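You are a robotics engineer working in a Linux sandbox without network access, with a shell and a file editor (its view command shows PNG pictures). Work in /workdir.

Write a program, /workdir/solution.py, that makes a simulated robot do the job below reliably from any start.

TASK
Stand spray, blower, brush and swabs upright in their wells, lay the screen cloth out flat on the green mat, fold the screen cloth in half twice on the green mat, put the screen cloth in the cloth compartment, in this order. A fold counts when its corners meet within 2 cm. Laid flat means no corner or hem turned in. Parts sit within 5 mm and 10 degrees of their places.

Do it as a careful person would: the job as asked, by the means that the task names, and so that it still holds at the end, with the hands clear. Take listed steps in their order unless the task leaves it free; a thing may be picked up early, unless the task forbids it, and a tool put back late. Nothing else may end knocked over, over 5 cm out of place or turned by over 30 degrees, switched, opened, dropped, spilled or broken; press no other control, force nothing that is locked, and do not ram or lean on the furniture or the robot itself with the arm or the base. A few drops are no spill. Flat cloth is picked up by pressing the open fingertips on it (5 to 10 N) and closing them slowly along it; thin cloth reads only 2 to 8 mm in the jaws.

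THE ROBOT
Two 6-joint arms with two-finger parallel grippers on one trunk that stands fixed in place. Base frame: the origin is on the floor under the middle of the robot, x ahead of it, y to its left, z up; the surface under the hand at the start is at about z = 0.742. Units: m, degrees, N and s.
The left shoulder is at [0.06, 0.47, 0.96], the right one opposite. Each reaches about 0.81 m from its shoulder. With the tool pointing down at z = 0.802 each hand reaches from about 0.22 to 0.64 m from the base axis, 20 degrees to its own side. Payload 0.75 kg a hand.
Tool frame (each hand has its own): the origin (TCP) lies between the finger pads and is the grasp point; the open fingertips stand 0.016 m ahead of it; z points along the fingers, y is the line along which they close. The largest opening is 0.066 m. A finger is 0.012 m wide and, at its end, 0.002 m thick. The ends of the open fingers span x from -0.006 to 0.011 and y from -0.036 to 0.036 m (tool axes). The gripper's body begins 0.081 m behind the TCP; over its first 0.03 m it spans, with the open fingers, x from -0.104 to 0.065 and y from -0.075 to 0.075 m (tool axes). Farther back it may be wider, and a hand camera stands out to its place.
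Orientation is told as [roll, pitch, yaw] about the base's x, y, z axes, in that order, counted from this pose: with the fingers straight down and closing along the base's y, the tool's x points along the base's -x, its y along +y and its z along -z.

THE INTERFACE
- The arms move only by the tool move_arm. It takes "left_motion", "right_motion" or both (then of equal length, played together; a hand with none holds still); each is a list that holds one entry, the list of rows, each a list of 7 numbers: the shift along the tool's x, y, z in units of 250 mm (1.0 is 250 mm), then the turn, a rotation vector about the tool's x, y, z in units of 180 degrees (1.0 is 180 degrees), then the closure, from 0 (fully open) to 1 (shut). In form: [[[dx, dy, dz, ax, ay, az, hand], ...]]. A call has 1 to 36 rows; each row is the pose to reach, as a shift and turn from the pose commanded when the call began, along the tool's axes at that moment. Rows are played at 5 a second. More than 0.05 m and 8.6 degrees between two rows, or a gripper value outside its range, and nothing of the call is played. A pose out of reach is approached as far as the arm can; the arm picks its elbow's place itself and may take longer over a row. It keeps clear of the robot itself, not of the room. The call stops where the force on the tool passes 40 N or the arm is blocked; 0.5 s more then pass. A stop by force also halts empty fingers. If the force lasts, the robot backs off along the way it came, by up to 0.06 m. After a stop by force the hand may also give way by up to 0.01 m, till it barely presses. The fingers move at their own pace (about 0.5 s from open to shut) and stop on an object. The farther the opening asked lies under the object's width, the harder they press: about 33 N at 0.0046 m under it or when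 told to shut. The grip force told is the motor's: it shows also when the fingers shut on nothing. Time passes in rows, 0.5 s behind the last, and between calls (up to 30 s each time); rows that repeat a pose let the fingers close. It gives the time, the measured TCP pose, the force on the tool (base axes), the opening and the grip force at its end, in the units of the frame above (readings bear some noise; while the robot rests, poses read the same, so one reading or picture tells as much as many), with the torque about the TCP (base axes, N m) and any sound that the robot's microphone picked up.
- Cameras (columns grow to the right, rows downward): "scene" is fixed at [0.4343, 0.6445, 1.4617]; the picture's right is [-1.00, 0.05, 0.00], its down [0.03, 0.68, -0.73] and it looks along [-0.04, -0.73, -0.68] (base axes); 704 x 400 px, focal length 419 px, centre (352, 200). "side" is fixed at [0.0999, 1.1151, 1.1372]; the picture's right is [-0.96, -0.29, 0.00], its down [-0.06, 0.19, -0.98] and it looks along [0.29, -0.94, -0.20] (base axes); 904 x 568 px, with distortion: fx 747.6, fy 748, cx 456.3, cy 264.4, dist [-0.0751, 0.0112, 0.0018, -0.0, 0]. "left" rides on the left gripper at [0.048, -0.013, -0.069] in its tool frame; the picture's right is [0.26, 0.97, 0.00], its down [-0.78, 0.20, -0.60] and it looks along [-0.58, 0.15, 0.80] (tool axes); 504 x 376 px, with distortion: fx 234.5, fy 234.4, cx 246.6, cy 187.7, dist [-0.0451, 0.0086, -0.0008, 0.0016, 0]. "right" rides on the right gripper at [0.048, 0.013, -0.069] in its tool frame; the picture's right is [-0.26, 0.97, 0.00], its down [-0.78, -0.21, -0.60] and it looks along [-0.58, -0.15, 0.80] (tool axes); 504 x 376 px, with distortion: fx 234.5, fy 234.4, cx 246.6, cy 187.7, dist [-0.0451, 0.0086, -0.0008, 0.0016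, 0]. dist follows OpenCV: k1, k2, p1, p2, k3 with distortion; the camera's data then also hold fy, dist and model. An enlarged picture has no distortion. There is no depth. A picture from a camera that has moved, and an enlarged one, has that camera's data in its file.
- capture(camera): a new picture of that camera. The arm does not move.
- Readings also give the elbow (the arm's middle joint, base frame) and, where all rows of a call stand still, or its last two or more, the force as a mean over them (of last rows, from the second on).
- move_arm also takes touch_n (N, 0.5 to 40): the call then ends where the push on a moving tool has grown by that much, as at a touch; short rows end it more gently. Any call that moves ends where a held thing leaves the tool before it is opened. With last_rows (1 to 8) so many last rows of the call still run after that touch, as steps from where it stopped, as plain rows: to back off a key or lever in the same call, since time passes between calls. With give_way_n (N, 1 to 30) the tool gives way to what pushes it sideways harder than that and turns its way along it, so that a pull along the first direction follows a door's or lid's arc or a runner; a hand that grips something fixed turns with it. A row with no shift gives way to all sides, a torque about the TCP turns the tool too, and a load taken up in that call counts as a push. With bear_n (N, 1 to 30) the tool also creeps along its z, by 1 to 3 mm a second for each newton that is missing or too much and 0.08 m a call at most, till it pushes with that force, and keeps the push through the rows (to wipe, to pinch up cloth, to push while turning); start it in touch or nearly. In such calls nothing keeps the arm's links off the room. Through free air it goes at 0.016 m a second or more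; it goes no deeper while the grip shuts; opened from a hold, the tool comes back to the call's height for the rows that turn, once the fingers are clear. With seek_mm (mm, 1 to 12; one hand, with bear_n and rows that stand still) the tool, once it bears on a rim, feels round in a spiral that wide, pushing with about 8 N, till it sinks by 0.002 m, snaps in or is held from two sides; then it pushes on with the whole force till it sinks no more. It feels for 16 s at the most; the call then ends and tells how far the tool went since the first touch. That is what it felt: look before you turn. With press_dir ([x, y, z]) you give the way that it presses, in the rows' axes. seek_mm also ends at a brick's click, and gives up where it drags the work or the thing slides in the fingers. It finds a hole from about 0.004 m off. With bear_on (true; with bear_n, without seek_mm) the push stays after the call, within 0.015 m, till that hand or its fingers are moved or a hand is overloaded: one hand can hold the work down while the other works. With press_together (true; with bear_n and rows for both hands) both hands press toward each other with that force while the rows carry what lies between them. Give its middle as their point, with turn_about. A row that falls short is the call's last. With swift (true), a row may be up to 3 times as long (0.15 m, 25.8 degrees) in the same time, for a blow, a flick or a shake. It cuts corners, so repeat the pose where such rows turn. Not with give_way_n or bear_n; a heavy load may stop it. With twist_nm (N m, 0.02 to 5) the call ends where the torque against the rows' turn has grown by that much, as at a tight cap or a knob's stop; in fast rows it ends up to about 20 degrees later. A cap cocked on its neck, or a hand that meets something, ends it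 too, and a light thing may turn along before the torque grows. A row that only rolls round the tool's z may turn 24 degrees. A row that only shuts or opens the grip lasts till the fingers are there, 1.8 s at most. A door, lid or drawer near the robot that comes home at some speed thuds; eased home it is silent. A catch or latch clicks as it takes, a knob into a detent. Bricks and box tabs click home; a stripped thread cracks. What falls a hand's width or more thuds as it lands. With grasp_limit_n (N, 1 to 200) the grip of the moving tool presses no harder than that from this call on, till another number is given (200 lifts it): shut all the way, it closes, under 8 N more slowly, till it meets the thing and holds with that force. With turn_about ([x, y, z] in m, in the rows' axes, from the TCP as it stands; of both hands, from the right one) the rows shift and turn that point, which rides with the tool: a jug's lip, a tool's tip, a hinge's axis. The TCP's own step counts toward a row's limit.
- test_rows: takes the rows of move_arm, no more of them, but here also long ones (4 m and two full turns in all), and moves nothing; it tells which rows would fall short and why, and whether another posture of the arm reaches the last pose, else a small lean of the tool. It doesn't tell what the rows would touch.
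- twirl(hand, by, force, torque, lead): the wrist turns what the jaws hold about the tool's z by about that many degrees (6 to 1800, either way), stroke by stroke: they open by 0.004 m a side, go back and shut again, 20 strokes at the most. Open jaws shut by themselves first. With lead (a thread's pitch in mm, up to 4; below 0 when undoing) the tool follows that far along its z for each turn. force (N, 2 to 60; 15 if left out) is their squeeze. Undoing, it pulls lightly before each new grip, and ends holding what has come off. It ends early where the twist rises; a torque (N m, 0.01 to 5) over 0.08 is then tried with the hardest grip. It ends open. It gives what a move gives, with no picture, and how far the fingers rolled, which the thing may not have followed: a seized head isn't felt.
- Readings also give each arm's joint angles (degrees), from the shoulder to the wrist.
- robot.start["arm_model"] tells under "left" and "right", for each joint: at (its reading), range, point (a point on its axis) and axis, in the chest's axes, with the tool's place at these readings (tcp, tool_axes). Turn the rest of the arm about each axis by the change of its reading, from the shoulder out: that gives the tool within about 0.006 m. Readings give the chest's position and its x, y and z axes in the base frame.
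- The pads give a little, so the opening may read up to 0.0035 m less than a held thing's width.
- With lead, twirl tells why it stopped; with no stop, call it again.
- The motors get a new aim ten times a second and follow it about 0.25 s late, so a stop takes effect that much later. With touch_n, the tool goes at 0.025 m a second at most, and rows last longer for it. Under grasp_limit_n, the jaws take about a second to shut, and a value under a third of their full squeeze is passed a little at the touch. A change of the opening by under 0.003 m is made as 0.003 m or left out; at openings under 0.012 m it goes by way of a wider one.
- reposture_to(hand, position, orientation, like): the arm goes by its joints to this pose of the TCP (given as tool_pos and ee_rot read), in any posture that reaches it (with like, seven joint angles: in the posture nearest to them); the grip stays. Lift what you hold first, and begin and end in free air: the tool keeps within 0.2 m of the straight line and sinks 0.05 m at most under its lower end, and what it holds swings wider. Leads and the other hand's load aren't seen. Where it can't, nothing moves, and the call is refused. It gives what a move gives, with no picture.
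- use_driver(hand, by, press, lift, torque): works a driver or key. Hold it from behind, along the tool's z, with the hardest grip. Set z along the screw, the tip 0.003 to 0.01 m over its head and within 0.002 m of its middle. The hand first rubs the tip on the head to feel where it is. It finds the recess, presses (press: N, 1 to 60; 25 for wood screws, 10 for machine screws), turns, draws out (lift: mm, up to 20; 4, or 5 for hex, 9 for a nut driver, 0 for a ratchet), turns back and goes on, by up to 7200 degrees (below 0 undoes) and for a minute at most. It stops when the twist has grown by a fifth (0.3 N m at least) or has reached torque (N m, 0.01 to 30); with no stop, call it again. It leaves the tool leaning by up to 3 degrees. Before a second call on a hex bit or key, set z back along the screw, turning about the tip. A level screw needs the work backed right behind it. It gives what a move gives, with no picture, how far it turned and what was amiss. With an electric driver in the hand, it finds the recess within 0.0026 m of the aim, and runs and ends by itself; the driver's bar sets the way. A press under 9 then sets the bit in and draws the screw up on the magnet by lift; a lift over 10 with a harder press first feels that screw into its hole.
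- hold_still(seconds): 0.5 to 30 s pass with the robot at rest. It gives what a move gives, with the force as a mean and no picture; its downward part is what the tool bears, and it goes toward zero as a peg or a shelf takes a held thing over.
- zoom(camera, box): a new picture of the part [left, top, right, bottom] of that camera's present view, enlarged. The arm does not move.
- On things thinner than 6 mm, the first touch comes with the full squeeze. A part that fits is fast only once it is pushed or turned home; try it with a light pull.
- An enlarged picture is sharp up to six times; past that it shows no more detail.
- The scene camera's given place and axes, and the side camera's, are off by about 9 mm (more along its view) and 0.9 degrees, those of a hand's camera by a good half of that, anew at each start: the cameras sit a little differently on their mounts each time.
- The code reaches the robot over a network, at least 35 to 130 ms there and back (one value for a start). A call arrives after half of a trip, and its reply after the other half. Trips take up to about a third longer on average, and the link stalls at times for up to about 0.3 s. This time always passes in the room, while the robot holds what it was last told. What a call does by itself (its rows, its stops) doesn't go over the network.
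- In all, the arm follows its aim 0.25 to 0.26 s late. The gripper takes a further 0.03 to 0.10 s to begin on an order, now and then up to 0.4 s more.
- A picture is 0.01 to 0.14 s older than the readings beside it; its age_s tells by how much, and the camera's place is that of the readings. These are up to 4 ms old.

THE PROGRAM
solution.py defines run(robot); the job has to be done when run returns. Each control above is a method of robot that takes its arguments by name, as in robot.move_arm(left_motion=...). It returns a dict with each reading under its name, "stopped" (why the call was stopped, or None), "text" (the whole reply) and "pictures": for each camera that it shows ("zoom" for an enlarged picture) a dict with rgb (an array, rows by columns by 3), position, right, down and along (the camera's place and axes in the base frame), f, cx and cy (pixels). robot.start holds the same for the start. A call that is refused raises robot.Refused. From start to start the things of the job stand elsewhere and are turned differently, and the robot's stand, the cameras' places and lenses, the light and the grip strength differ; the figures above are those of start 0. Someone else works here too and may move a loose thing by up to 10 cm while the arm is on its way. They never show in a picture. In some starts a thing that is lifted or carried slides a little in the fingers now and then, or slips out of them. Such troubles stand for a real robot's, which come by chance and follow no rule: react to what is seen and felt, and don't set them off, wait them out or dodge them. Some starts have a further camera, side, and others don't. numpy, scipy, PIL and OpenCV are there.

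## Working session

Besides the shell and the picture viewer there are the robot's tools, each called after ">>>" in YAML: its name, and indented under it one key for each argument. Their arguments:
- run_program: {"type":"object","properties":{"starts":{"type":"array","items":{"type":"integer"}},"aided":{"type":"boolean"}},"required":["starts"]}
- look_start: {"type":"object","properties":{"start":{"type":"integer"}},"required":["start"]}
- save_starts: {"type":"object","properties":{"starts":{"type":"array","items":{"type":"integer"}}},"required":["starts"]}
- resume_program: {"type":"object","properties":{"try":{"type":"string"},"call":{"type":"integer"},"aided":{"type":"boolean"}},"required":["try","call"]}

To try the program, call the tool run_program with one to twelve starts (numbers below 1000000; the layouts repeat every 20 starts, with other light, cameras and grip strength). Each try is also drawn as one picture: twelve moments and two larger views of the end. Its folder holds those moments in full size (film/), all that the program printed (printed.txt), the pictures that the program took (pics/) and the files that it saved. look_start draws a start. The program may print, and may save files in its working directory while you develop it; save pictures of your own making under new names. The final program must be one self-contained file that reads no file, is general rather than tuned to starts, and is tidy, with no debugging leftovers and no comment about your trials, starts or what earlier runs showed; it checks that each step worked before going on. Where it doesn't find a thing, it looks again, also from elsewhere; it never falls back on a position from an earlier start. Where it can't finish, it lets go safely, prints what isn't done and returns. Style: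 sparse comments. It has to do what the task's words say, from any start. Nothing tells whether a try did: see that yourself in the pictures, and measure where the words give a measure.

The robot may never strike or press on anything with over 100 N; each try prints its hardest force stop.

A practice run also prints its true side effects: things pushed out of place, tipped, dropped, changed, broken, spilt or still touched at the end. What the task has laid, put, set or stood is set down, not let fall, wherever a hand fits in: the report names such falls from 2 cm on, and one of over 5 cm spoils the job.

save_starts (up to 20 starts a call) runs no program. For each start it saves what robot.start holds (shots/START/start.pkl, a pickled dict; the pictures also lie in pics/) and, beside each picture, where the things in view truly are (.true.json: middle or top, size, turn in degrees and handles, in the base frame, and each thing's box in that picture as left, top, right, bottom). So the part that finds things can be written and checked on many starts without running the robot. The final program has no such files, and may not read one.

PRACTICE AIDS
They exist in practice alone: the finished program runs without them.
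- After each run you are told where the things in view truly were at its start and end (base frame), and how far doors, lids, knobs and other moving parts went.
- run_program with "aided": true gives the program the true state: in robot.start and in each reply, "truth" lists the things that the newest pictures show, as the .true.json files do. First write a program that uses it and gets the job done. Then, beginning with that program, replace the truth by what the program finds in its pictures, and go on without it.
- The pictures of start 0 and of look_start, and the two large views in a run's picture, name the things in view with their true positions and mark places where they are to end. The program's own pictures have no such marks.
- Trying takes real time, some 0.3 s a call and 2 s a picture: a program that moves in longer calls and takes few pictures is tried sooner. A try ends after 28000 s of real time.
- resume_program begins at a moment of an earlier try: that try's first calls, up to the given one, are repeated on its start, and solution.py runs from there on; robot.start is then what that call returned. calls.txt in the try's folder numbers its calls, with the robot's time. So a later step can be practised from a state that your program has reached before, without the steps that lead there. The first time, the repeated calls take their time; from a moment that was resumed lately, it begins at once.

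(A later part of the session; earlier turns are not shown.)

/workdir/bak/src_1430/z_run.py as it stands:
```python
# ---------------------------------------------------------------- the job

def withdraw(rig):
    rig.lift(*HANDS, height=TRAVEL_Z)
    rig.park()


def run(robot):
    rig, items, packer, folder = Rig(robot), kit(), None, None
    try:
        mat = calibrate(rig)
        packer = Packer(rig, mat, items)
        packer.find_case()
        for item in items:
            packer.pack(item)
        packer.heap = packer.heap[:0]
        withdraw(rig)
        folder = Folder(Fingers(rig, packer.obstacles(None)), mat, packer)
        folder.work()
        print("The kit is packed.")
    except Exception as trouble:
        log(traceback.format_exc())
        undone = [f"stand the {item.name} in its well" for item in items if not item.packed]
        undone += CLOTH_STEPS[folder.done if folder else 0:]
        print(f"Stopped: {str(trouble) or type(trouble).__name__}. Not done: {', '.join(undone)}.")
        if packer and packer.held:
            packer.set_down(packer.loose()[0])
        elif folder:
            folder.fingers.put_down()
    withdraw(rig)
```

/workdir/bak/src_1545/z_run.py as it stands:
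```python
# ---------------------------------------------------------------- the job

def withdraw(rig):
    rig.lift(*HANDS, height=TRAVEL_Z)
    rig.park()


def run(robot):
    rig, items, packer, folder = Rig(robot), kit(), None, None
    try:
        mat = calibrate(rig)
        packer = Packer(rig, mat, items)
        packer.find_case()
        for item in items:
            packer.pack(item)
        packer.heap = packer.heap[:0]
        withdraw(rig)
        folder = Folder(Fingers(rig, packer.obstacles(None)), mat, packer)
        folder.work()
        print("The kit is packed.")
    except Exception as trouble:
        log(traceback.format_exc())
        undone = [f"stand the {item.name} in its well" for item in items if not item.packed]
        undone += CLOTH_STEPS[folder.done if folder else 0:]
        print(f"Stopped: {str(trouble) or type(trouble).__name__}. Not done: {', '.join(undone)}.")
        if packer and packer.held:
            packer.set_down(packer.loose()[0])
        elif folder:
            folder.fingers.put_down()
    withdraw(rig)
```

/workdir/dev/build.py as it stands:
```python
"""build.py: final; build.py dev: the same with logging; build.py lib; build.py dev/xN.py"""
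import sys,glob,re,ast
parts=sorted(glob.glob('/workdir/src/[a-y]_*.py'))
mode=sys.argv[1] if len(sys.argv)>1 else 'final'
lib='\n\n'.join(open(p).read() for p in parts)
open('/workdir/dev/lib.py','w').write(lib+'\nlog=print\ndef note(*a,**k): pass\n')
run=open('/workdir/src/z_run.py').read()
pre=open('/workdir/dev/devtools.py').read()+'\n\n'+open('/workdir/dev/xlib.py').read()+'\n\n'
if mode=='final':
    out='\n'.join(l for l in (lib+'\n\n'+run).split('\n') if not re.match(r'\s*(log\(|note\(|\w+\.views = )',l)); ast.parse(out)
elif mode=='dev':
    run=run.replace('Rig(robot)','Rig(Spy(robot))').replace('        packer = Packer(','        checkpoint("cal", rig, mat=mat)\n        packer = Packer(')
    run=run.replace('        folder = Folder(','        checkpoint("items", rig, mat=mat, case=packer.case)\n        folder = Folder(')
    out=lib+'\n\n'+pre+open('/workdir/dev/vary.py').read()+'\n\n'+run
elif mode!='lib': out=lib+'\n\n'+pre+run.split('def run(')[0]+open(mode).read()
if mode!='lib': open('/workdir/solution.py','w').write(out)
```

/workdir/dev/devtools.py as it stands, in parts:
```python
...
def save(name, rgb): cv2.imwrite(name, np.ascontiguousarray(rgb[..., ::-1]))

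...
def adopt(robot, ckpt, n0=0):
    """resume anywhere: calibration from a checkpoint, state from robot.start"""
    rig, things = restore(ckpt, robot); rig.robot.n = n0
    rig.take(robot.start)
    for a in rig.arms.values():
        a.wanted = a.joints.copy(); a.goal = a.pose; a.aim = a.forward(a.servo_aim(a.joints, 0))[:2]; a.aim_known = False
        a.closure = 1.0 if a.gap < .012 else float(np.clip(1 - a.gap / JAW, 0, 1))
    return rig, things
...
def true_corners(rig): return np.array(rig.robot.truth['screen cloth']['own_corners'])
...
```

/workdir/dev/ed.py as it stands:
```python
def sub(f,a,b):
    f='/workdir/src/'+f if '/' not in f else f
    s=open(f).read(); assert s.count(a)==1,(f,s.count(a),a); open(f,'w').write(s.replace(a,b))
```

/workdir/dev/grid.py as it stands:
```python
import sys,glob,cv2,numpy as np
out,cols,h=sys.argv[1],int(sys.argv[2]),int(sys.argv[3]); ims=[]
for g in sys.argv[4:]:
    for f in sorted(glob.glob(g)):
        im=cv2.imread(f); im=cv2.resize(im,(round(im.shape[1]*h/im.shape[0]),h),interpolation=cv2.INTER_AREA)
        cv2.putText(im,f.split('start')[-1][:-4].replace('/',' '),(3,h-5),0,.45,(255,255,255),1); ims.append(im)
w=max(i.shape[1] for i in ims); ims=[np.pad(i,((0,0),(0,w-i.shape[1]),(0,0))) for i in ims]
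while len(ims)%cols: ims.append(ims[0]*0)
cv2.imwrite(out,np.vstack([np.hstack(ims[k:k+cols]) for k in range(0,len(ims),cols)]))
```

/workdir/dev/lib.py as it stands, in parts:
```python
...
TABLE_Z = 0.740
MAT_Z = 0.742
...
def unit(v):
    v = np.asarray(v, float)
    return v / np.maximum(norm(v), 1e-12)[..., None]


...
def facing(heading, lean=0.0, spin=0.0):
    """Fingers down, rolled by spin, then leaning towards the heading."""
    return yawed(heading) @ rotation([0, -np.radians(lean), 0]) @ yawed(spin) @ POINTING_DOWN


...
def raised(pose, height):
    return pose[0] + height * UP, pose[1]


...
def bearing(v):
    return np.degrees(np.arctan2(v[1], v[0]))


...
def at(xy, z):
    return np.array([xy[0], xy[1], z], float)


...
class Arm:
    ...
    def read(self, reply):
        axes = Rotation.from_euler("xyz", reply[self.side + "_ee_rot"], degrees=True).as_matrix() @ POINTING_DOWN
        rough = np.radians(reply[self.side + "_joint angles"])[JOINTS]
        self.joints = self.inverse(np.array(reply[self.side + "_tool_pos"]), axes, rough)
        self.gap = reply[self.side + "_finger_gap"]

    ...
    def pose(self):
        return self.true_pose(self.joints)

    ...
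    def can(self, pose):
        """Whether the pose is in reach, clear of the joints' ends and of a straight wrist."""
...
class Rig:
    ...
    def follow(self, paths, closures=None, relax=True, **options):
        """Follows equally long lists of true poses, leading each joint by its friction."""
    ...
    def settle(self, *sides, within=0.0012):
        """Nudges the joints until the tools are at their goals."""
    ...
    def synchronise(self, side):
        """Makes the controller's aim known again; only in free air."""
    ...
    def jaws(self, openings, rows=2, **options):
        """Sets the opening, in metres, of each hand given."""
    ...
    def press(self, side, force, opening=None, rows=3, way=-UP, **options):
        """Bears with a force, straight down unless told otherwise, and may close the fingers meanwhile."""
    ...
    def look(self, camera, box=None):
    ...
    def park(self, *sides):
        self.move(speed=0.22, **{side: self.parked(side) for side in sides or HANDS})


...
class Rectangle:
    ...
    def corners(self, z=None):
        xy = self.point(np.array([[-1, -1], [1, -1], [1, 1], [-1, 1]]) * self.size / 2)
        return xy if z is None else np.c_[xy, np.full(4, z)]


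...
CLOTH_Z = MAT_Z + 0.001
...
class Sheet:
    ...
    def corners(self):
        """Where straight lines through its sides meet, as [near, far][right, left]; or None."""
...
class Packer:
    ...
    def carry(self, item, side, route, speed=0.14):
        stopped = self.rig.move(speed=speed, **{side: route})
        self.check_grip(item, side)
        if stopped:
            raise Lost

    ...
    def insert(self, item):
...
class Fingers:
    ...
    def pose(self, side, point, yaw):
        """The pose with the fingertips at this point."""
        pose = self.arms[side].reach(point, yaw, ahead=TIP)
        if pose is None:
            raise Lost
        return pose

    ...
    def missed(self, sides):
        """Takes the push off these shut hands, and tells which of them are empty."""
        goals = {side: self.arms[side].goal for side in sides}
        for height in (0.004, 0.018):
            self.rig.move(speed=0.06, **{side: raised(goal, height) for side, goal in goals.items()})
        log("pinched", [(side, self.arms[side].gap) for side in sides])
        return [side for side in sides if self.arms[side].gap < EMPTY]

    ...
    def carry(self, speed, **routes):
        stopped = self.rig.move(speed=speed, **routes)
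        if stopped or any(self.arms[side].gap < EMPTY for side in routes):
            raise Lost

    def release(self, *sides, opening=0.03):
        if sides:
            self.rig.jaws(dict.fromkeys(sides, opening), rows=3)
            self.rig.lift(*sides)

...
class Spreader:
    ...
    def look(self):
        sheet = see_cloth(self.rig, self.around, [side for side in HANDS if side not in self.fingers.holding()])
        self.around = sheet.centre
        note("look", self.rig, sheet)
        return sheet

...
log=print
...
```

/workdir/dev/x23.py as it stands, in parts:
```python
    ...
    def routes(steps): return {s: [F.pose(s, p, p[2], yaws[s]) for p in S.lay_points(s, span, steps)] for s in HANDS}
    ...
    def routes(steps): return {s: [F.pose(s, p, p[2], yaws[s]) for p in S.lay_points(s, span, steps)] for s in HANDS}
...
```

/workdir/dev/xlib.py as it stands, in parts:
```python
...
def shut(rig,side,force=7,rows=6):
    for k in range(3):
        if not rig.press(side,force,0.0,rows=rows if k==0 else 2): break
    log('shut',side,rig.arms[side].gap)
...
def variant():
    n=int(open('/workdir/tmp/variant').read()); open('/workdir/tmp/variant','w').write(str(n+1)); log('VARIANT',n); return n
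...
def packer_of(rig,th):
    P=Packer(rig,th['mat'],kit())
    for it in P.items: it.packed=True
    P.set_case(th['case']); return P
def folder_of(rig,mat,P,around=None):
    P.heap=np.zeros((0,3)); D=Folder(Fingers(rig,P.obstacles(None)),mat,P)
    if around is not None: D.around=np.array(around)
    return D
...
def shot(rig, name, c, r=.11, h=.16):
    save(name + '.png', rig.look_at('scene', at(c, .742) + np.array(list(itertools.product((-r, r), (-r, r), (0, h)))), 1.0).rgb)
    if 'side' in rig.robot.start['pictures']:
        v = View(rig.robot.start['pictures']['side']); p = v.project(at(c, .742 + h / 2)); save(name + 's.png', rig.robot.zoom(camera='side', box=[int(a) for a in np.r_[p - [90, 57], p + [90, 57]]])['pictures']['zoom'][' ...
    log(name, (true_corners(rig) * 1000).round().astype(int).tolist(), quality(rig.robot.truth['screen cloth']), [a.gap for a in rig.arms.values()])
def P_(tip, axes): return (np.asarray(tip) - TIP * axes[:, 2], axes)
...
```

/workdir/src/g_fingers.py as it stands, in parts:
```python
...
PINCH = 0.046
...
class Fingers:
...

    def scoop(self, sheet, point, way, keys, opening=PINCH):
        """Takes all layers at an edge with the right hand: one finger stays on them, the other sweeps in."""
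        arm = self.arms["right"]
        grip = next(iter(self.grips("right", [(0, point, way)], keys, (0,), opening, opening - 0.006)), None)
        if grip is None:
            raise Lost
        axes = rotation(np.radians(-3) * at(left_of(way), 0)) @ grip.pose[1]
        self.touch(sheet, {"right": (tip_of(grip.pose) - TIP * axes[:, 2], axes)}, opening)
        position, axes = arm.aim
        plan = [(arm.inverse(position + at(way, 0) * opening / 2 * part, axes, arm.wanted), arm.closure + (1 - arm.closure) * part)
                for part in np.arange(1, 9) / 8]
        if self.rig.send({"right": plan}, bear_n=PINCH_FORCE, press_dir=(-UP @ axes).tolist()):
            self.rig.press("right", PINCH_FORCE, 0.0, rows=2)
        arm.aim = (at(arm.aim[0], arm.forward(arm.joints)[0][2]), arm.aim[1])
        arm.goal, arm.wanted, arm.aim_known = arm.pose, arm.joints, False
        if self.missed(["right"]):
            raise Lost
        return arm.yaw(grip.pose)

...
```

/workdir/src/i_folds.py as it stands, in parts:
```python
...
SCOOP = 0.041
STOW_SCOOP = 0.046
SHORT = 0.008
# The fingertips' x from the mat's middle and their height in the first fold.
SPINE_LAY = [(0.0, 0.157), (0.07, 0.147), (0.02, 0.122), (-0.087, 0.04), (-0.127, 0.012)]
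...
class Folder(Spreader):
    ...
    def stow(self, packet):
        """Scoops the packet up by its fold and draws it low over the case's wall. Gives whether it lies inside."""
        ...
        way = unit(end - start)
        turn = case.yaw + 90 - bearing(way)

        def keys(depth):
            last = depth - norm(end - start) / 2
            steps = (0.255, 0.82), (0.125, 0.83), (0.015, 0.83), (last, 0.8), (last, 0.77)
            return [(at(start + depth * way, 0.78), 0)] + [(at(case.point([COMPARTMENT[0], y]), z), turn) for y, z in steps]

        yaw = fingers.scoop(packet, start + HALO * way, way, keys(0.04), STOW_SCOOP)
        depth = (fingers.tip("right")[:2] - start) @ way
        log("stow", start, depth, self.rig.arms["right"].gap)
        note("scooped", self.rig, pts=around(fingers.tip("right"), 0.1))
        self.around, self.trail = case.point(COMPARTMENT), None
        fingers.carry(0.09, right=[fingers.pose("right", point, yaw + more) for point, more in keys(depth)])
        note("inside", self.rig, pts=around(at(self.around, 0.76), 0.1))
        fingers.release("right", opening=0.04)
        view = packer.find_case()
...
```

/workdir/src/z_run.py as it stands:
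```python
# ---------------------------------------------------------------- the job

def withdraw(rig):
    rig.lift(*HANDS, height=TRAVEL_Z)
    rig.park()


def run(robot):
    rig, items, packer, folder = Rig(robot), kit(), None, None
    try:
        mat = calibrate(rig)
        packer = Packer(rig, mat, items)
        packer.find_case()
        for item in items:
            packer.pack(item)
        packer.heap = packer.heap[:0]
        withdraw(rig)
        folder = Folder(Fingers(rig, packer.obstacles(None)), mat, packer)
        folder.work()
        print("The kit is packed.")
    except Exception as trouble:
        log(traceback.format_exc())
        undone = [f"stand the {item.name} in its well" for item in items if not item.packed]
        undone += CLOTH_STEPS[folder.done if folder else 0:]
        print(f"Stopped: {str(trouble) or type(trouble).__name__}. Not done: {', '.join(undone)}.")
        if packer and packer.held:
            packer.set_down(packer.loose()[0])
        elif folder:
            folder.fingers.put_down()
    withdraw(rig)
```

View /workdir/tmp/g.png

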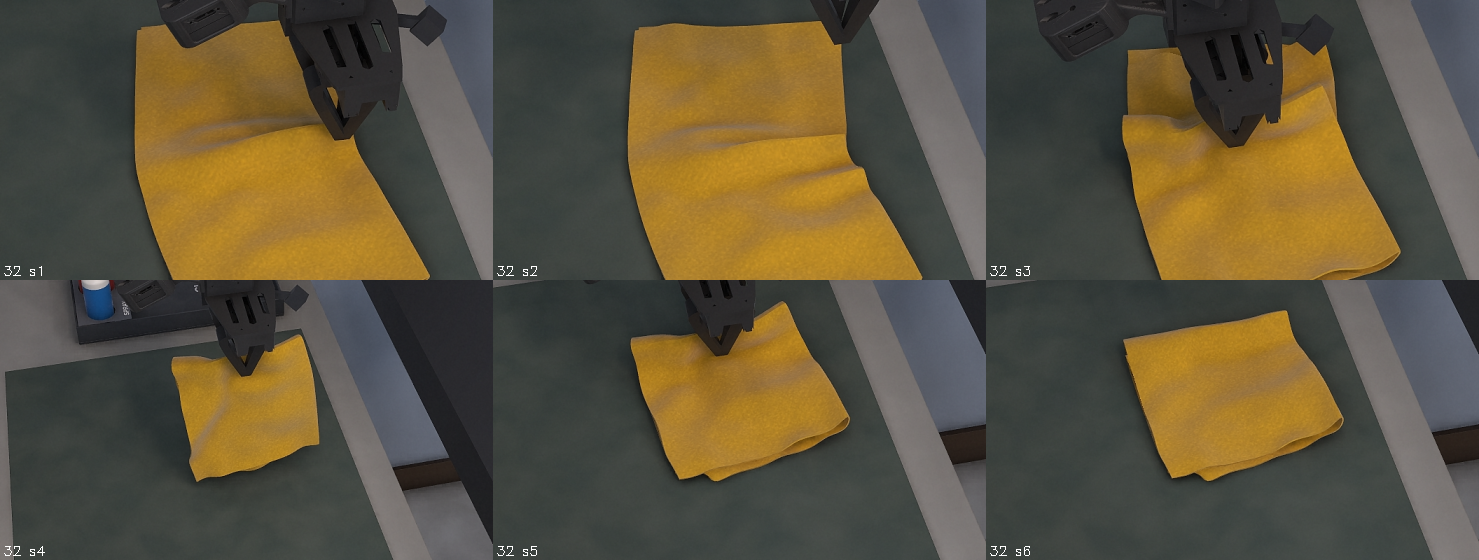

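```bash
cd /workdir; sed -n 14,140p src/b_arms.py
```

```text
                      (0, -0.05, -0.1, 0.035), (0, 0.05, -0.1, 0.035), (0, 0, -0.17, 0.045), (0, 0, -0.2, 0.045),
                      (0, -0.03, -0.05, 0.025), (0, 0.03, -0.05, 0.025), (0, 0, -0.005, 0.035)])


class Arm:
    """Kinematics of one arm, with the errors between its readings and its true pose."""

    def __init__(self, side, start):
        model = start["arm_model"][side]
        chest, chest_axes = np.array(start["chest position"]), np.array(start["chest axes"]).T
        self.side = side
        self.zero = np.radians(model["at"])[JOINTS]
        self.limits = np.radians(model["range"])[JOINTS]
        self.pivots = chest + np.array(model["point"])[JOINTS] @ chest_axes.T
        self.hinges = unit(np.array(model["axis"])[JOINTS] @ chest_axes.T)
        u, _, v = np.linalg.svd(chest_axes @ np.array(model["tool_axes"]).T)
        self.home = (chest + chest_axes @ model["tcp"], u @ v)
        self.shoulder = self.pivots[1]
        self.hand_length = norm(self.home[0] - self.pivots[4])
        self.links = norm(np.diff(self.pivots[[1, 2, 4]], axis=0))
        self.span = self.links.sum()
        upper, lower = unit(np.diff(self.pivots[[1, 2, 4]], axis=0))
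        self.straight_elbow = self.zero[2] - np.arccos(upper @ lower)
        position, axes = View(start["pictures"][side]).told
        tcp = np.array(start[side + "_tool_pos"])
        self.mount = (self.home[1].T @ (position - tcp), self.home[1].T @ axes)
        self.errors = ERROR_MEAN.copy()
        self.joints = self.zero.copy()
        self.read(start)
        self.wanted = self.joints.copy()
        self.aim = self.forward(self.joints)[:2]
        self.aim_known = False
        self.goal = self.pose
        self.closure = float(np.clip(1 - self.gap / JAW, 0, 1))

    def forward(self, joints):
        turn, shift, pivots, hinges = np.eye(3), np.zeros(3), [], []
        for pivot, hinge, angle in zip(self.pivots, self.hinges, joints - self.zero):
            pivots.append(turn @ pivot + shift)
            hinges.append(turn @ hinge)
            step = rotation(hinge * angle)
            shift = shift + turn @ (pivot - step @ pivot)
            turn = turn @ step
        return turn @ self.home[0] + shift, turn @ self.home[1], np.array(pivots), np.array(hinges)

    def inverse(self, position, axes, joints):
        stretch = position - self.hand_length * axes[:, 2] - self.shoulder
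        position = position - unit(stretch) * max(0.0, norm(stretch) - self.span + 0.001)
        for _ in range(25):
            p, r, pivots, hinges = self.forward(joints)
            miss = np.r_[position - p, turn_between(r, axes)]
            if norm(miss) < 2e-5:
                break
            jacobian = np.vstack([np.cross(hinges, p - pivots).T, hinges.T])
            step = np.linalg.solve(jacobian.T @ jacobian + 1e-5 * np.eye(6), jacobian.T @ miss)
            joints = joints + step * min(1.0, 0.3 / norm(step))
            joints[2] = max(joints[2], self.straight_elbow + 0.05)
        return joints

    def torques(self, joints):
        tcp, axes, pivots, hinges = self.forward(joints)
        centres = np.array([pivots[0], *((pivots[1:5] + pivots[2:6]) / 2), tcp - axes @ [0.01, 0, 0.095]])
        weights = -9.81 * np.outer([0, 0.8, 0.35, 0.4, 0.12, 0.55], UP)
        return np.array([np.cross(centres[j:] - pivots[j], weights[j:]).sum(0) @ hinges[j] for j in range(6)])

    def servo_aim(self, joints, way):
        """The joint aim that brings the arm to these joints when it moves this way (-1 to 1 for each)."""
        load = self.torques(joints)
        return joints - DROOP[0] - DROOP[1] * load + way * (FRICTION[0] + FRICTION[1] * abs(load))

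    def true_pose(self, joints, errors=None, torques=None):
        errors = self.errors if errors is None else errors
        torques = self.torques(joints) if torques is None else torques
        position, axes = self.forward(joints + errors[:6] + errors[6:12] * torques)[:2]
        return position + errors[12:15], axes

    def joints_for(self, pose, seed):
        """The joint readings at which the tool truly has this pose."""
        joints = self.inverse(pose[0] - self.errors[12:15], pose[1], seed + self.errors[:6]) - self.errors[:6]
        return joints - self.errors[6:12] * self.torques(joints)

    def camera(self, tool, errors=None):
        errors = self.errors if errors is None else errors
        return (tool[0] + tool[1] @ (self.mount[0] + errors[15:18]),
                tool[1] @ rotation(errors[18:21]) @ self.mount[1])

    def joints_of(self, view):
        axes = view.told[1] @ self.mount[1].T
        return self.inverse(view.told[0] - axes @ self.mount[0], axes, self.joints)

    def read(self, reply):
        axes = Rotation.from_euler("xyz", reply[self.side + "_ee_rot"], degrees=True).as_matrix() @ POINTING_DOWN
        rough = np.radians(reply[self.side + "_joint angles"])[JOINTS]
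        self.joints = self.inverse(np.array(reply[self.side + "_tool_pos"]), axes, rough)
        self.gap = reply[self.side + "_finger_gap"]

    @property
    def pose(self):
        return self.true_pose(self.joints)

    def outward(self, point):
        return bearing(np.asarray(point)[:2] - self.shoulder[:2])

    def can(self, pose):
        """Whether the pose is in reach, clear of the joints' ends and of a straight wrist."""
        position, axes = pose
        stretch = position - self.hand_length * axes[:, 2] - self.shoulder
        if not 0.19 < norm(stretch) < self.span - 0.014:
            return False
        upper = self.upper_arm(stretch)
        forearm = unit(stretch - upper)
        hinge = unit(np.cross(forearm, axes[:, 2]))
        return (unit(upper)[2] > np.sin(np.radians(11)) and hinge @ np.cross(UP, unit(at(stretch, 0))) > -0.5
                and hinge @ axes[:, 1] > -0.93 and np.cos(np.radians(119)) < forearm @ axes[:, 2] < np.cos(np.radians(20)))

    def upper_arm(self, stretch):
        """From the shoulder to the elbow, when the wrist is this far from the shoulder."""
        length, (upper, lower) = norm(stretch), self.links
        angle = np.arcsin(stretch[2] / length) + np.arccos(min(1.0, (upper ** 2 + length ** 2 - lower ** 2) / (2 * upper * length)))
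        return upper * (unit(at(stretch, 0)) * np.cos(angle) + UP * np.sin(angle))

    def hull(self, pose):
        """Centres and radii of balls around the hand and the forearm."""
        wrist = pose[0] - self.hand_length * pose[1][:, 2]
        forearm = np.linspace(wrist, self.shoulder + self.upper_arm(wrist - self.shoulder), 7)
        return np.r_[pose[0] + HAND_HULL[:, :3] @ pose[1].T, forearm], np.r_[HAND_HULL[:, 3], np.full(7, 0.04)]
```

```bash
cd /workdir; cat > dev/x33.py <<'E'
def go(rig, speed=.08, **routes):
    paths = rig.paths({s: [rig.arms[s].goal] + (r if isinstance(r, list) else [r]) for s, r in routes.items()}, speed)
    for s in routes:
        if not rig.arms[s].aim_known and rig.arms[s].goal[0][2] > TABLE_Z + 0.04: rig.synchronise(s)
        log('can', s, [rig.arms[s].can(p) for p in paths[s][-1:]])
    return rig.follow({s: p[1:] for s, p in paths.items()})
def run(robot):
  try:
    rig, th = adopt(robot, '/workdir/runs/039_start32/items.ckpt', 358); mat = th['mat']; P = packer_of(rig, th)
    D = folder_of(rig, mat, P, (.39, -.1)); F = D.fingers; arm = rig.arms['right']; A = rig.arms['left']
    op1, lift, far, op = [(.046, .055, .062, .05), (.046, .07, .062, .05), (.06, .02, .046, .05)][variant()]
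    strip = D.look(); rig.park('right'); c0 = true_corners(rig)
    moved = lambda: log('moved', ((true_corners(rig) - c0) * 1000).round().tolist())
    C = strip.corners(); a, b = C.mean(0); way = unit(b - a); c = (a + b) / 2; edge = C[0].mean(0); inward = unit(c - edge); psi = bearing(inward)
    ax = facing(psi - 12, 35); pa = P_(at(edge + inward * .016, CLOTH_Z + .003), ax)
    go(rig, .2, left=raised(pa, .1)); rig.jaws({'left': op1}); go(rig, .12, left=raised(pa, .02)); rig.settle('left'); go(rig, .06, left=pa)
    rig.press('left', 7, bear_on=True); shut(rig, 'left'); F.missed(['left'])
    tip = F.tip('left')[:2]; up = P_(at(tip, MAT_Z + lift), ax)
    go(rig, .06, left=up); shot(rig, 's1', c, .08, .05); moved()
    bx = facing(psi, -25); spot = tip + inward * far; pb = P_(at(spot, MAT_Z + .009), bx); back = lambda p, d: (p[0] - d * p[1][:, 2], p[1])
    go(rig, .2, right=raised(back(pb, .12), .03)); rig.jaws({'right': op}); go(rig, .1, right=back(pb, .05)); rig.settle('right')
    save('h1.png', rig.look('right').rgb)
    go(rig, .06, right=pb); rig.settle('right'); shot(rig, 's2', c, .08, .05)
    rig.jaws({'right': 0}, rows=6); rig.jaws({'right': 0}); moved()
    rig.jaws({'left': .025}); go(rig, .1, left=[back(A.goal, .03), raised(back(A.goal, .03), .06)]); rig.park('left'); shot(rig, 's3', c, .08, .05)
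    yaw = psi; ell = .147 - .03; c = spot
    F.carry(.1, right=F.pose('right', at(c, MAT_Z + ell + .03), yaw)); shot(rig, 's4', c)
    F.carry(.12, right=[F.pose('right', at(c + way * y, MAT_Z + h), yaw) for y, h in ((.1, ell + .02), (.05, ell - .005), (.07 - ell, .04), (.03 - ell, .014))])
    shot(rig, 's5', c, .11, .05)
    F.release('right'); shot(rig, 's6', c, .11, .05)
  except Exception: log(traceback.format_exc())
E
echo 0 > tmp/variant; python3 dev/build.py dev/x33.py
```

```text
(no output)
```

>>> resume_program:
  try: "046_start32"
  call: 358
  aided: true

```text
start 32: the program ran to its end; ended at 686 s after 52 calls; force stops 0; side effects: none; picture: runs/065_start32/film.png
truly, at the start (base frame, m): spray bottle middle [0.671, 0.18, 0.799], turned -5.0 degrees; air blower middle [0.531, 0.235, 0.802], turned -98.0 degrees; dust brush middle [0.54, 0.17, 0.795], turned -102.0 degrees; swab tube middle [0.41, 0.357, 0.784], turned 119.0 degrees; screen cloth middle [0.33, 0.152, 0.759], its own corners [[0.305, 0.256, 0.741], [0.335, 0.163, 0.741], [0.421, 0.034, 0.743], [0.272, 0.184, 0.772]], 20% lying open; green mat top [0.46, -0.12, 0.742], turned 90.0 degrees; cloth compartment top [0.386, -0.455, 0.744], turned -90.0 degrees; kit case middle [0.42, -0.455, 0.754], turned -90.0 degrees; network lead middle [0.376, 0.45, 0.743]
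truly, at the end (base frame, m): spray bottle middle [0.522, -0.381, 0.803], turned -52.0 degrees; air blower middle [0.521, -0.436, 0.806], turned -113.0 degrees; dust brush middle [0.522, -0.489, 0.799], turned -126.0 degrees; swab tube middle [0.52, -0.532, 0.788], turned 78.0 degrees; screen cloth middle [0.385, -0.139, 0.748], its own corners [[0.458, -0.078, 0.752], [0.448, -0.084, 0.743], [0.46, -0.068, 0.745], [0.449, -0.063, 0.75]], 27% lying open; green mat top [0.46, -0.12, 0.742], turned 90.0 degrees; cloth compartment top [0.386, -0.455, 0.744], turned -90.0 degrees; network lead middle [0.376, 0.45, 0.743]; kit case middle [0.42, -0.455, 0.754], turned -90.0 degrees
```

```bash
cd /workdir; cat runs/065_*/log.txt | grep -v "can .* \[True" | cut -c1-250; python3 dev/grid.py tmp/g.png 4 225 runs/065_*/s[1-6].png runs/065_*/h1.png
```

```text
VARIANT 0
n01_look c 364 t 621.1 w 4 [[0.461, 0.057, 0.746], [0.463, -0.237, 0.743], [0.457, -0.241, 0.743], [0.458, 0.053, 0.744]] 0.53 STRIP [3, 4, 2]=5 [-6, -4, 0]=7 [0.0659, 0.0659] ('area 0.505', [0.148, 0.3])
can left [np.True_]
can left [np.True_]
can left [np.True_]
shut left 0.0019
pinched [('left', 0.0019)]
can left [np.True_]
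s1 [[431, 42, 746], [445, -234, 744], [443, -239, 743], [434, 45, 745]] STRIP [-3, -3, 1]=4 [2, 5, 1]=5 [0.0019, 0.0659]
moved [[-30.0, -15.0, 0.0], [-18.0, 3.0, 1.0], [-14.0, 2.0, 0.0], [-24.0, -8.0, 1.0]]
can right [False]
can right [np.True_]
can right [np.True_]
s2 [[432, 39, 746], [443, -232, 744], [442, -238, 743], [434, 43, 745]] STRIP [-2, -4, 1]=4 [1, 6, 1]=6 [0.0019, 0.0499]
moved [[-24.0, -37.0, 0.0], [-18.0, 26.0, 4.0], [-14.0, 18.0, 5.0], [-25.0, -26.0, 1.0]]
can left [np.True_]
s3 [[437, 21, 746], [444, -210, 747], [442, -222, 748], [433, 28, 745]]  [0.025, 0.0029]
s4 [[464, -71, 781], [458, -101, 778], [472, -99, 765], [460, -74, 764]] PACKET max 33 [[1, 15, 39], [-6, -15, 36], [8, -13, 23], [-4, 12, 22]] top 179 [0.025, 0.0029]
s5 [[458, -77, 752], [448, -84, 743], [460, -68, 745], [449, -62, 750]] PACKET max 23 [[4, -4, 10], [-6, -11, 1], [6, 5, 3], [-5, 11, 8]] top 47 [0.025, 0.0029]
s6 [[458, -78, 752], [448, -84, 743], [460, -68, 745], [449, -63, 750]] PACKET max 22 [[4, -5, 10], [-6, -11, 1], [6, 5, 3], [-5, 10, 8]] top 24 [0.025, 0.0298]
```

View /workdir/tmp/g.png

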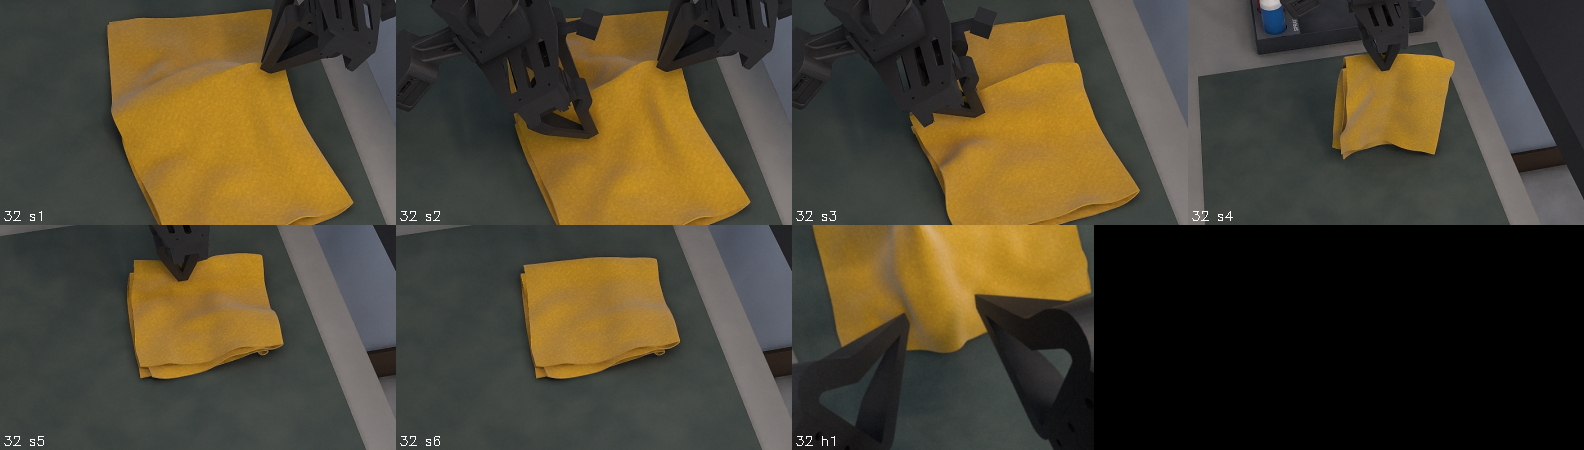

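```bash
cd /workdir; python3 - <<'E'
import sys; sys.path.insert(0,'dev')
s=open('dev/x33.py').read()
s=s.replace("op1, lift, far, op = [(.046, .055, .062, .05), (.046, .07, .062, .05), (.06, .02, .046, .05)][variant()]","op1, inset, lift, far, low, op = [(.046, .007, .085, .048, .029, .05), (.036, .007, .085, .048, .029, .05)][variant()]")
s=s.replace("inward * .016","inward * inset").replace("facing(psi - 12, 35)","facing(psi - 3, 35)").replace("MAT_Z + .009","MAT_Z + low").replace("facing(psi, -25)","facing(psi, -28)").replace("raised(back(pb, .12), .03)","raised(back(pb, .07), .05)").replace("ell = .147 - .03; c = spot","ell = .147 - .025; c = spot + inward * .02")
s=s.replace("log('can', s, [rig.arms[s].can(p) for p in paths[s][-1:]])","rig.arms[s].can(paths[s][-1]) or log('cannot', s)")
open('dev/x33.py','w').write(s)
E
echo 0 > tmp/variant; python3 dev/build.py dev/x33.py
```

```text
(no output)
```

>>> resume_program:
  try: "046_start32"
  call: 358
  aided: true

```text
start 32: the program ran to its end; ended at 694 s after 51 calls; force stops 0; side effects: none; picture: runs/066_start32/film.png
truly, at the start (base frame, m): spray bottle middle [0.671, 0.18, 0.799], turned -5.0 degrees; air blower middle [0.531, 0.235, 0.802], turned -98.0 degrees; dust brush middle [0.54, 0.17, 0.795], turned -102.0 degrees; swab tube middle [0.41, 0.357, 0.784], turned 119.0 degrees; screen cloth middle [0.33, 0.152, 0.759], its own corners [[0.305, 0.256, 0.741], [0.335, 0.163, 0.741], [0.421, 0.034, 0.743], [0.272, 0.184, 0.772]], 20% lying open; green mat top [0.46, -0.12, 0.742], turned 90.0 degrees; cloth compartment top [0.386, -0.455, 0.744], turned -90.0 degrees; kit case middle [0.42, -0.455, 0.754], turned -90.0 degrees; network lead middle [0.376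, 0.45, 0.743]
truly, at the end (base frame, m): spray bottle middle [0.522, -0.381, 0.803], turned -52.0 degrees; air blower middle [0.521, -0.436, 0.806], turned -113.0 degrees; dust brush middle [0.522, -0.489, 0.799], turned -126.0 degrees; swab tube middle [0.52, -0.532, 0.788], turned 78.0 degrees; screen cloth middle [0.382, -0.143, 0.747], its own corners [[0.447, -0.067, 0.75], [0.444, -0.079, 0.743], [0.442, -0.064, 0.743], [0.444, -0.064, 0.749]], 26% lying open; green mat top [0.46, -0.12, 0.742], turned 90.0 degrees; cloth compartment top [0.386, -0.455, 0.744], turned -90.0 degrees; network lead middle [0.376, 0.45, 0.743]; kit case middle [0.42, -0.455, 0.754], turned -90.0 degrees
```

```bash
cd /workdir; cat runs/066_*/log.txt | cut -c1-200; python3 dev/grid.py tmp/g.png 4 225 runs/066_*/s[1-6].png runs/066_*/h1.png
```

```text
VARIANT 0
n01_look c 364 t 620.8 w 5 [[0.461, 0.057, 0.746], [0.463, -0.237, 0.743], [0.457, -0.241, 0.743], [0.458, 0.053, 0.744]] 0.53 STRIP [3, 4, 2]=5 [-6, -4, 0]=7 [0.0659, 0.0659] ('area 0.505', [0.148, 0
shut left 0.0067
pinched [('left', 0.0029)]
s1 [[420, 38, 747], [430, -227, 745], [427, -230, 744], [421, 36, 745]]  [0.0029, 0.0659]
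moved [[-41.0, -19.0, 1.0], [-33.0, 10.0, 2.0], [-30.0, 11.0, 1.0], [-37.0, -17.0, 1.0]]
cannot right
s2 [[419, 37, 747], [424, -221, 744], [422, -225, 743], [420, 35, 745]]  [0.0029, 0.0499]
moved [[-49.0, -32.0, 1.0], [-39.0, 29.0, 1.0], [-35.0, 29.0, 0.0], [-45.0, -30.0, 1.0]]
s3 [[412, 25, 747], [424, -208, 744], [422, -213, 743], [413, 23, 745]]  [0.0248, 0.0034]
s4 [[447, -80, 772], [438, -109, 771], [432, -105, 759], [440, -87, 766]] PACKET max 31 [[8, 15, 30], [-1, -14, 29], [-7, -10, 17], [1, 8, 24]] top 183 [0.0248, 0.0034]
s5 [[447, -66, 750], [444, -79, 743], [442, -64, 743], [444, -64, 748]] PACKET max 15 [[3, 2, 8], [0, -11, 1], [-2, 4, 1], [0, 4, 6]] top 49 [0.0248, 0.0034]
s6 [[447, -67, 750], [444, -79, 743], [442, -64, 743], [444, -64, 749]] PACKET max 16 [[3, 2, 8], [0, -10, 1], [-2, 5, 1], [0, 5, 7]] top 20 [0.0248, 0.0302]
```

View /workdir/tmp/g.png

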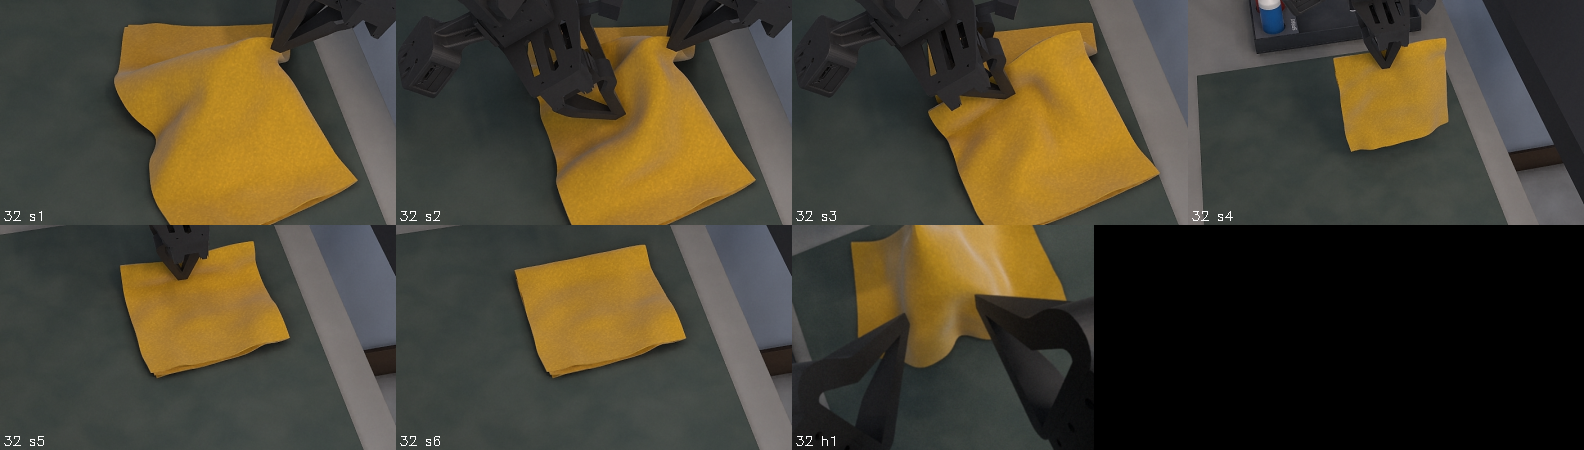

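```bash
cd /workdir
python3 - <<'E'
import sys; sys.path.insert(0,'dev')
from ed import sub
sub('src/g_fingers.py','def scoop(self, sheet, point, way, keys, opening=PINCH):','def scoop(self, sheet, point, way, keys, opening=PINCH, tilt=3):')
sub('src/g_fingers.py','np.radians(-3)','np.radians(-tilt)')
sub('src/i_folds.py','keys(0.04), STOW_SCOOP)','keys(0.04), STOW_SCOOP, STOW_TILT)')
sub('src/i_folds.py','STOW_SCOOP = 0.046\n','STOW_SCOOP = 0.046\nSTOW_TILT = 7\n')
E
cat > dev/x34.py <<'E'
def run(robot):
  global STOW_SCOOP, STOW_TILT
  try:
    rig, th = adopt(robot, '/workdir/runs/039_start32/items.ckpt', 409); mat = th['mat']; P = packer_of(rig, th)
    D = folder_of(rig, mat, P, (.38, -.14)); F = D.fingers
    STOW_SCOOP, STOW_TILT = [(.036, 7), (.028, 9), (.044, 6)][variant()]
    D.stow(D.look()); shot(rig, 's6', D.around, .11, .05)
  except Exception: log(traceback.format_exc())
E
echo 0 > tmp/variant; python3 dev/build.py dev/x34.py; tail -2 runs/066_*/calls.txt
```

```text
408 694.0 s zoom
409 694.1 s zoom
```

>>> resume_program:
  try: "066_start32"
  call: 409
  aided: true

```text
start 32: the program ran to its end; ended at 739 s after 30 calls; force stops 0; side effects: none; picture: runs/067_start32/film.png
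truly, at the start (base frame, m): spray bottle middle [0.671, 0.18, 0.799], turned -5.0 degrees; air blower middle [0.531, 0.235, 0.802], turned -98.0 degrees; dust brush middle [0.54, 0.17, 0.795], turned -102.0 degrees; swab tube middle [0.41, 0.357, 0.784], turned 119.0 degrees; screen cloth middle [0.33, 0.152, 0.759], its own corners [[0.305, 0.256, 0.741], [0.335, 0.163, 0.741], [0.421, 0.034, 0.743], [0.272, 0.184, 0.772]], 20% lying open; green mat top [0.46, -0.12, 0.742], turned 90.0 degrees; cloth compartment top [0.386, -0.455, 0.744], turned -90.0 degrees; kit case middle [0.42, -0.455, 0.754], turned -90.0 degrees; network lead middle [0.376, 0.45, 0.743]
truly, at the end (base frame, m): spray bottle middle [0.522, -0.381, 0.803], turned -52.0 degrees; air blower middle [0.521, -0.436, 0.806], turned -113.0 degrees; dust brush middle [0.522, -0.489, 0.799], turned -126.0 degrees; swab tube middle [0.52, -0.532, 0.788], turned 78.0 degrees; screen cloth middle [0.386, -0.451, 0.748], its own corners [[0.461, -0.392, 0.751], [0.453, -0.386, 0.745], [0.45, -0.37, 0.747], [0.451, -0.373, 0.753]], 27% lying open; green mat top [0.46, -0.12, 0.742], turned 90.0 degrees; cloth compartment top [0.386, -0.455, 0.744], turned -90.0 degrees; kit case middle [0.42, -0.455, 0.754], turned -90.0 degrees; network lead middle [0.376, 0.45, 0.743]
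```

```bash
cd /workdir; cat runs/067_*/log.txt | grep -v seated | sed 's/\[\[0\.[^Z]*\]\] 0/ 0/' | cut -c1-200; python3 dev/grid.py tmp/g.png 3 280 runs/067_*/n*_scooped.png runs/067_*/n*_inside.png runs/067_*/s6.png
```

```text
VARIANT 0
n01_look c 416 t 700.4 w 264  0.26 PACKET max 16 [[3, 2, 8], [0, -10, 1], [-2, 5, 1], [0, 5, 7]] top 20 [0.0658, 0.0659] ('area 0.250', [0.153, 0.15])
items [(0.74, array([ 0.517, -0.377,  0.744])), (0.89, array([ 0.518, -0.432,  0.744])), (0.74, array([ 0.517, -0.484,  0.744])), (0.62, array([ 0.517, -0.529,  0.744]))]
case [ 0.416 -0.45 ] -0.012228486718527165 0.768 0.809238366195122
shift [-0.001 -0.003] 0.83 66
pinched [('right', 0.009)]
stow [ 0.379 -0.213] 0.025761491134821176 0.009
n02_scooped c 428 t 721.5 w 307  0.24 PACKET max 16 [[3, -3, 8], [-1, -9, 1], [-3, 7, 1], [1, 5, 7]] top 34 [0.0658, 0.009] 
n03_inside c 430 t 728.1 w 332  0.25 PACKET max 24 [[7, -11, 9], [-1, -6, 3], [-4, 10, 5], [-2, 7, 10]] top 42 [0.0658, 0.009] 
items [(0.74, array([ 0.517, -0.376,  0.744])), (0.87, array([ 0.517, -0.431,  0.744])), (0.76, array([ 0.518, -0.484,  0.744])), (0.62, array([ 0.517, -0.528,  0.744]))]
case [ 0.416 -0.451] 0.5791837716124348 0.768 0.7977974834613833
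n08_stowed c 437 t 734.5 w 360  0.27 PACKET max 24 [[7, -12, 9], [-1, -6, 3], [-4, 10, 5], [-3, 7, 11]] top 24 [0.0658, 0.0659] ('area 0.266', [0.157, 0.159])
off [-0.     0.002] 2.5598595595338054 (np.float64(0.009048554145300924), np.float64(0.014039822183562766))
s6 [[461, -392, 751], [453, -386, 745], [450, -370, 747], [451, -373, 753]] PACKET max 24 [[7, -12, 9], [-1, -6, 3], [-4, 10, 5], [-3, 7, 11]] top 24 [0.0658, 0.0659]
```

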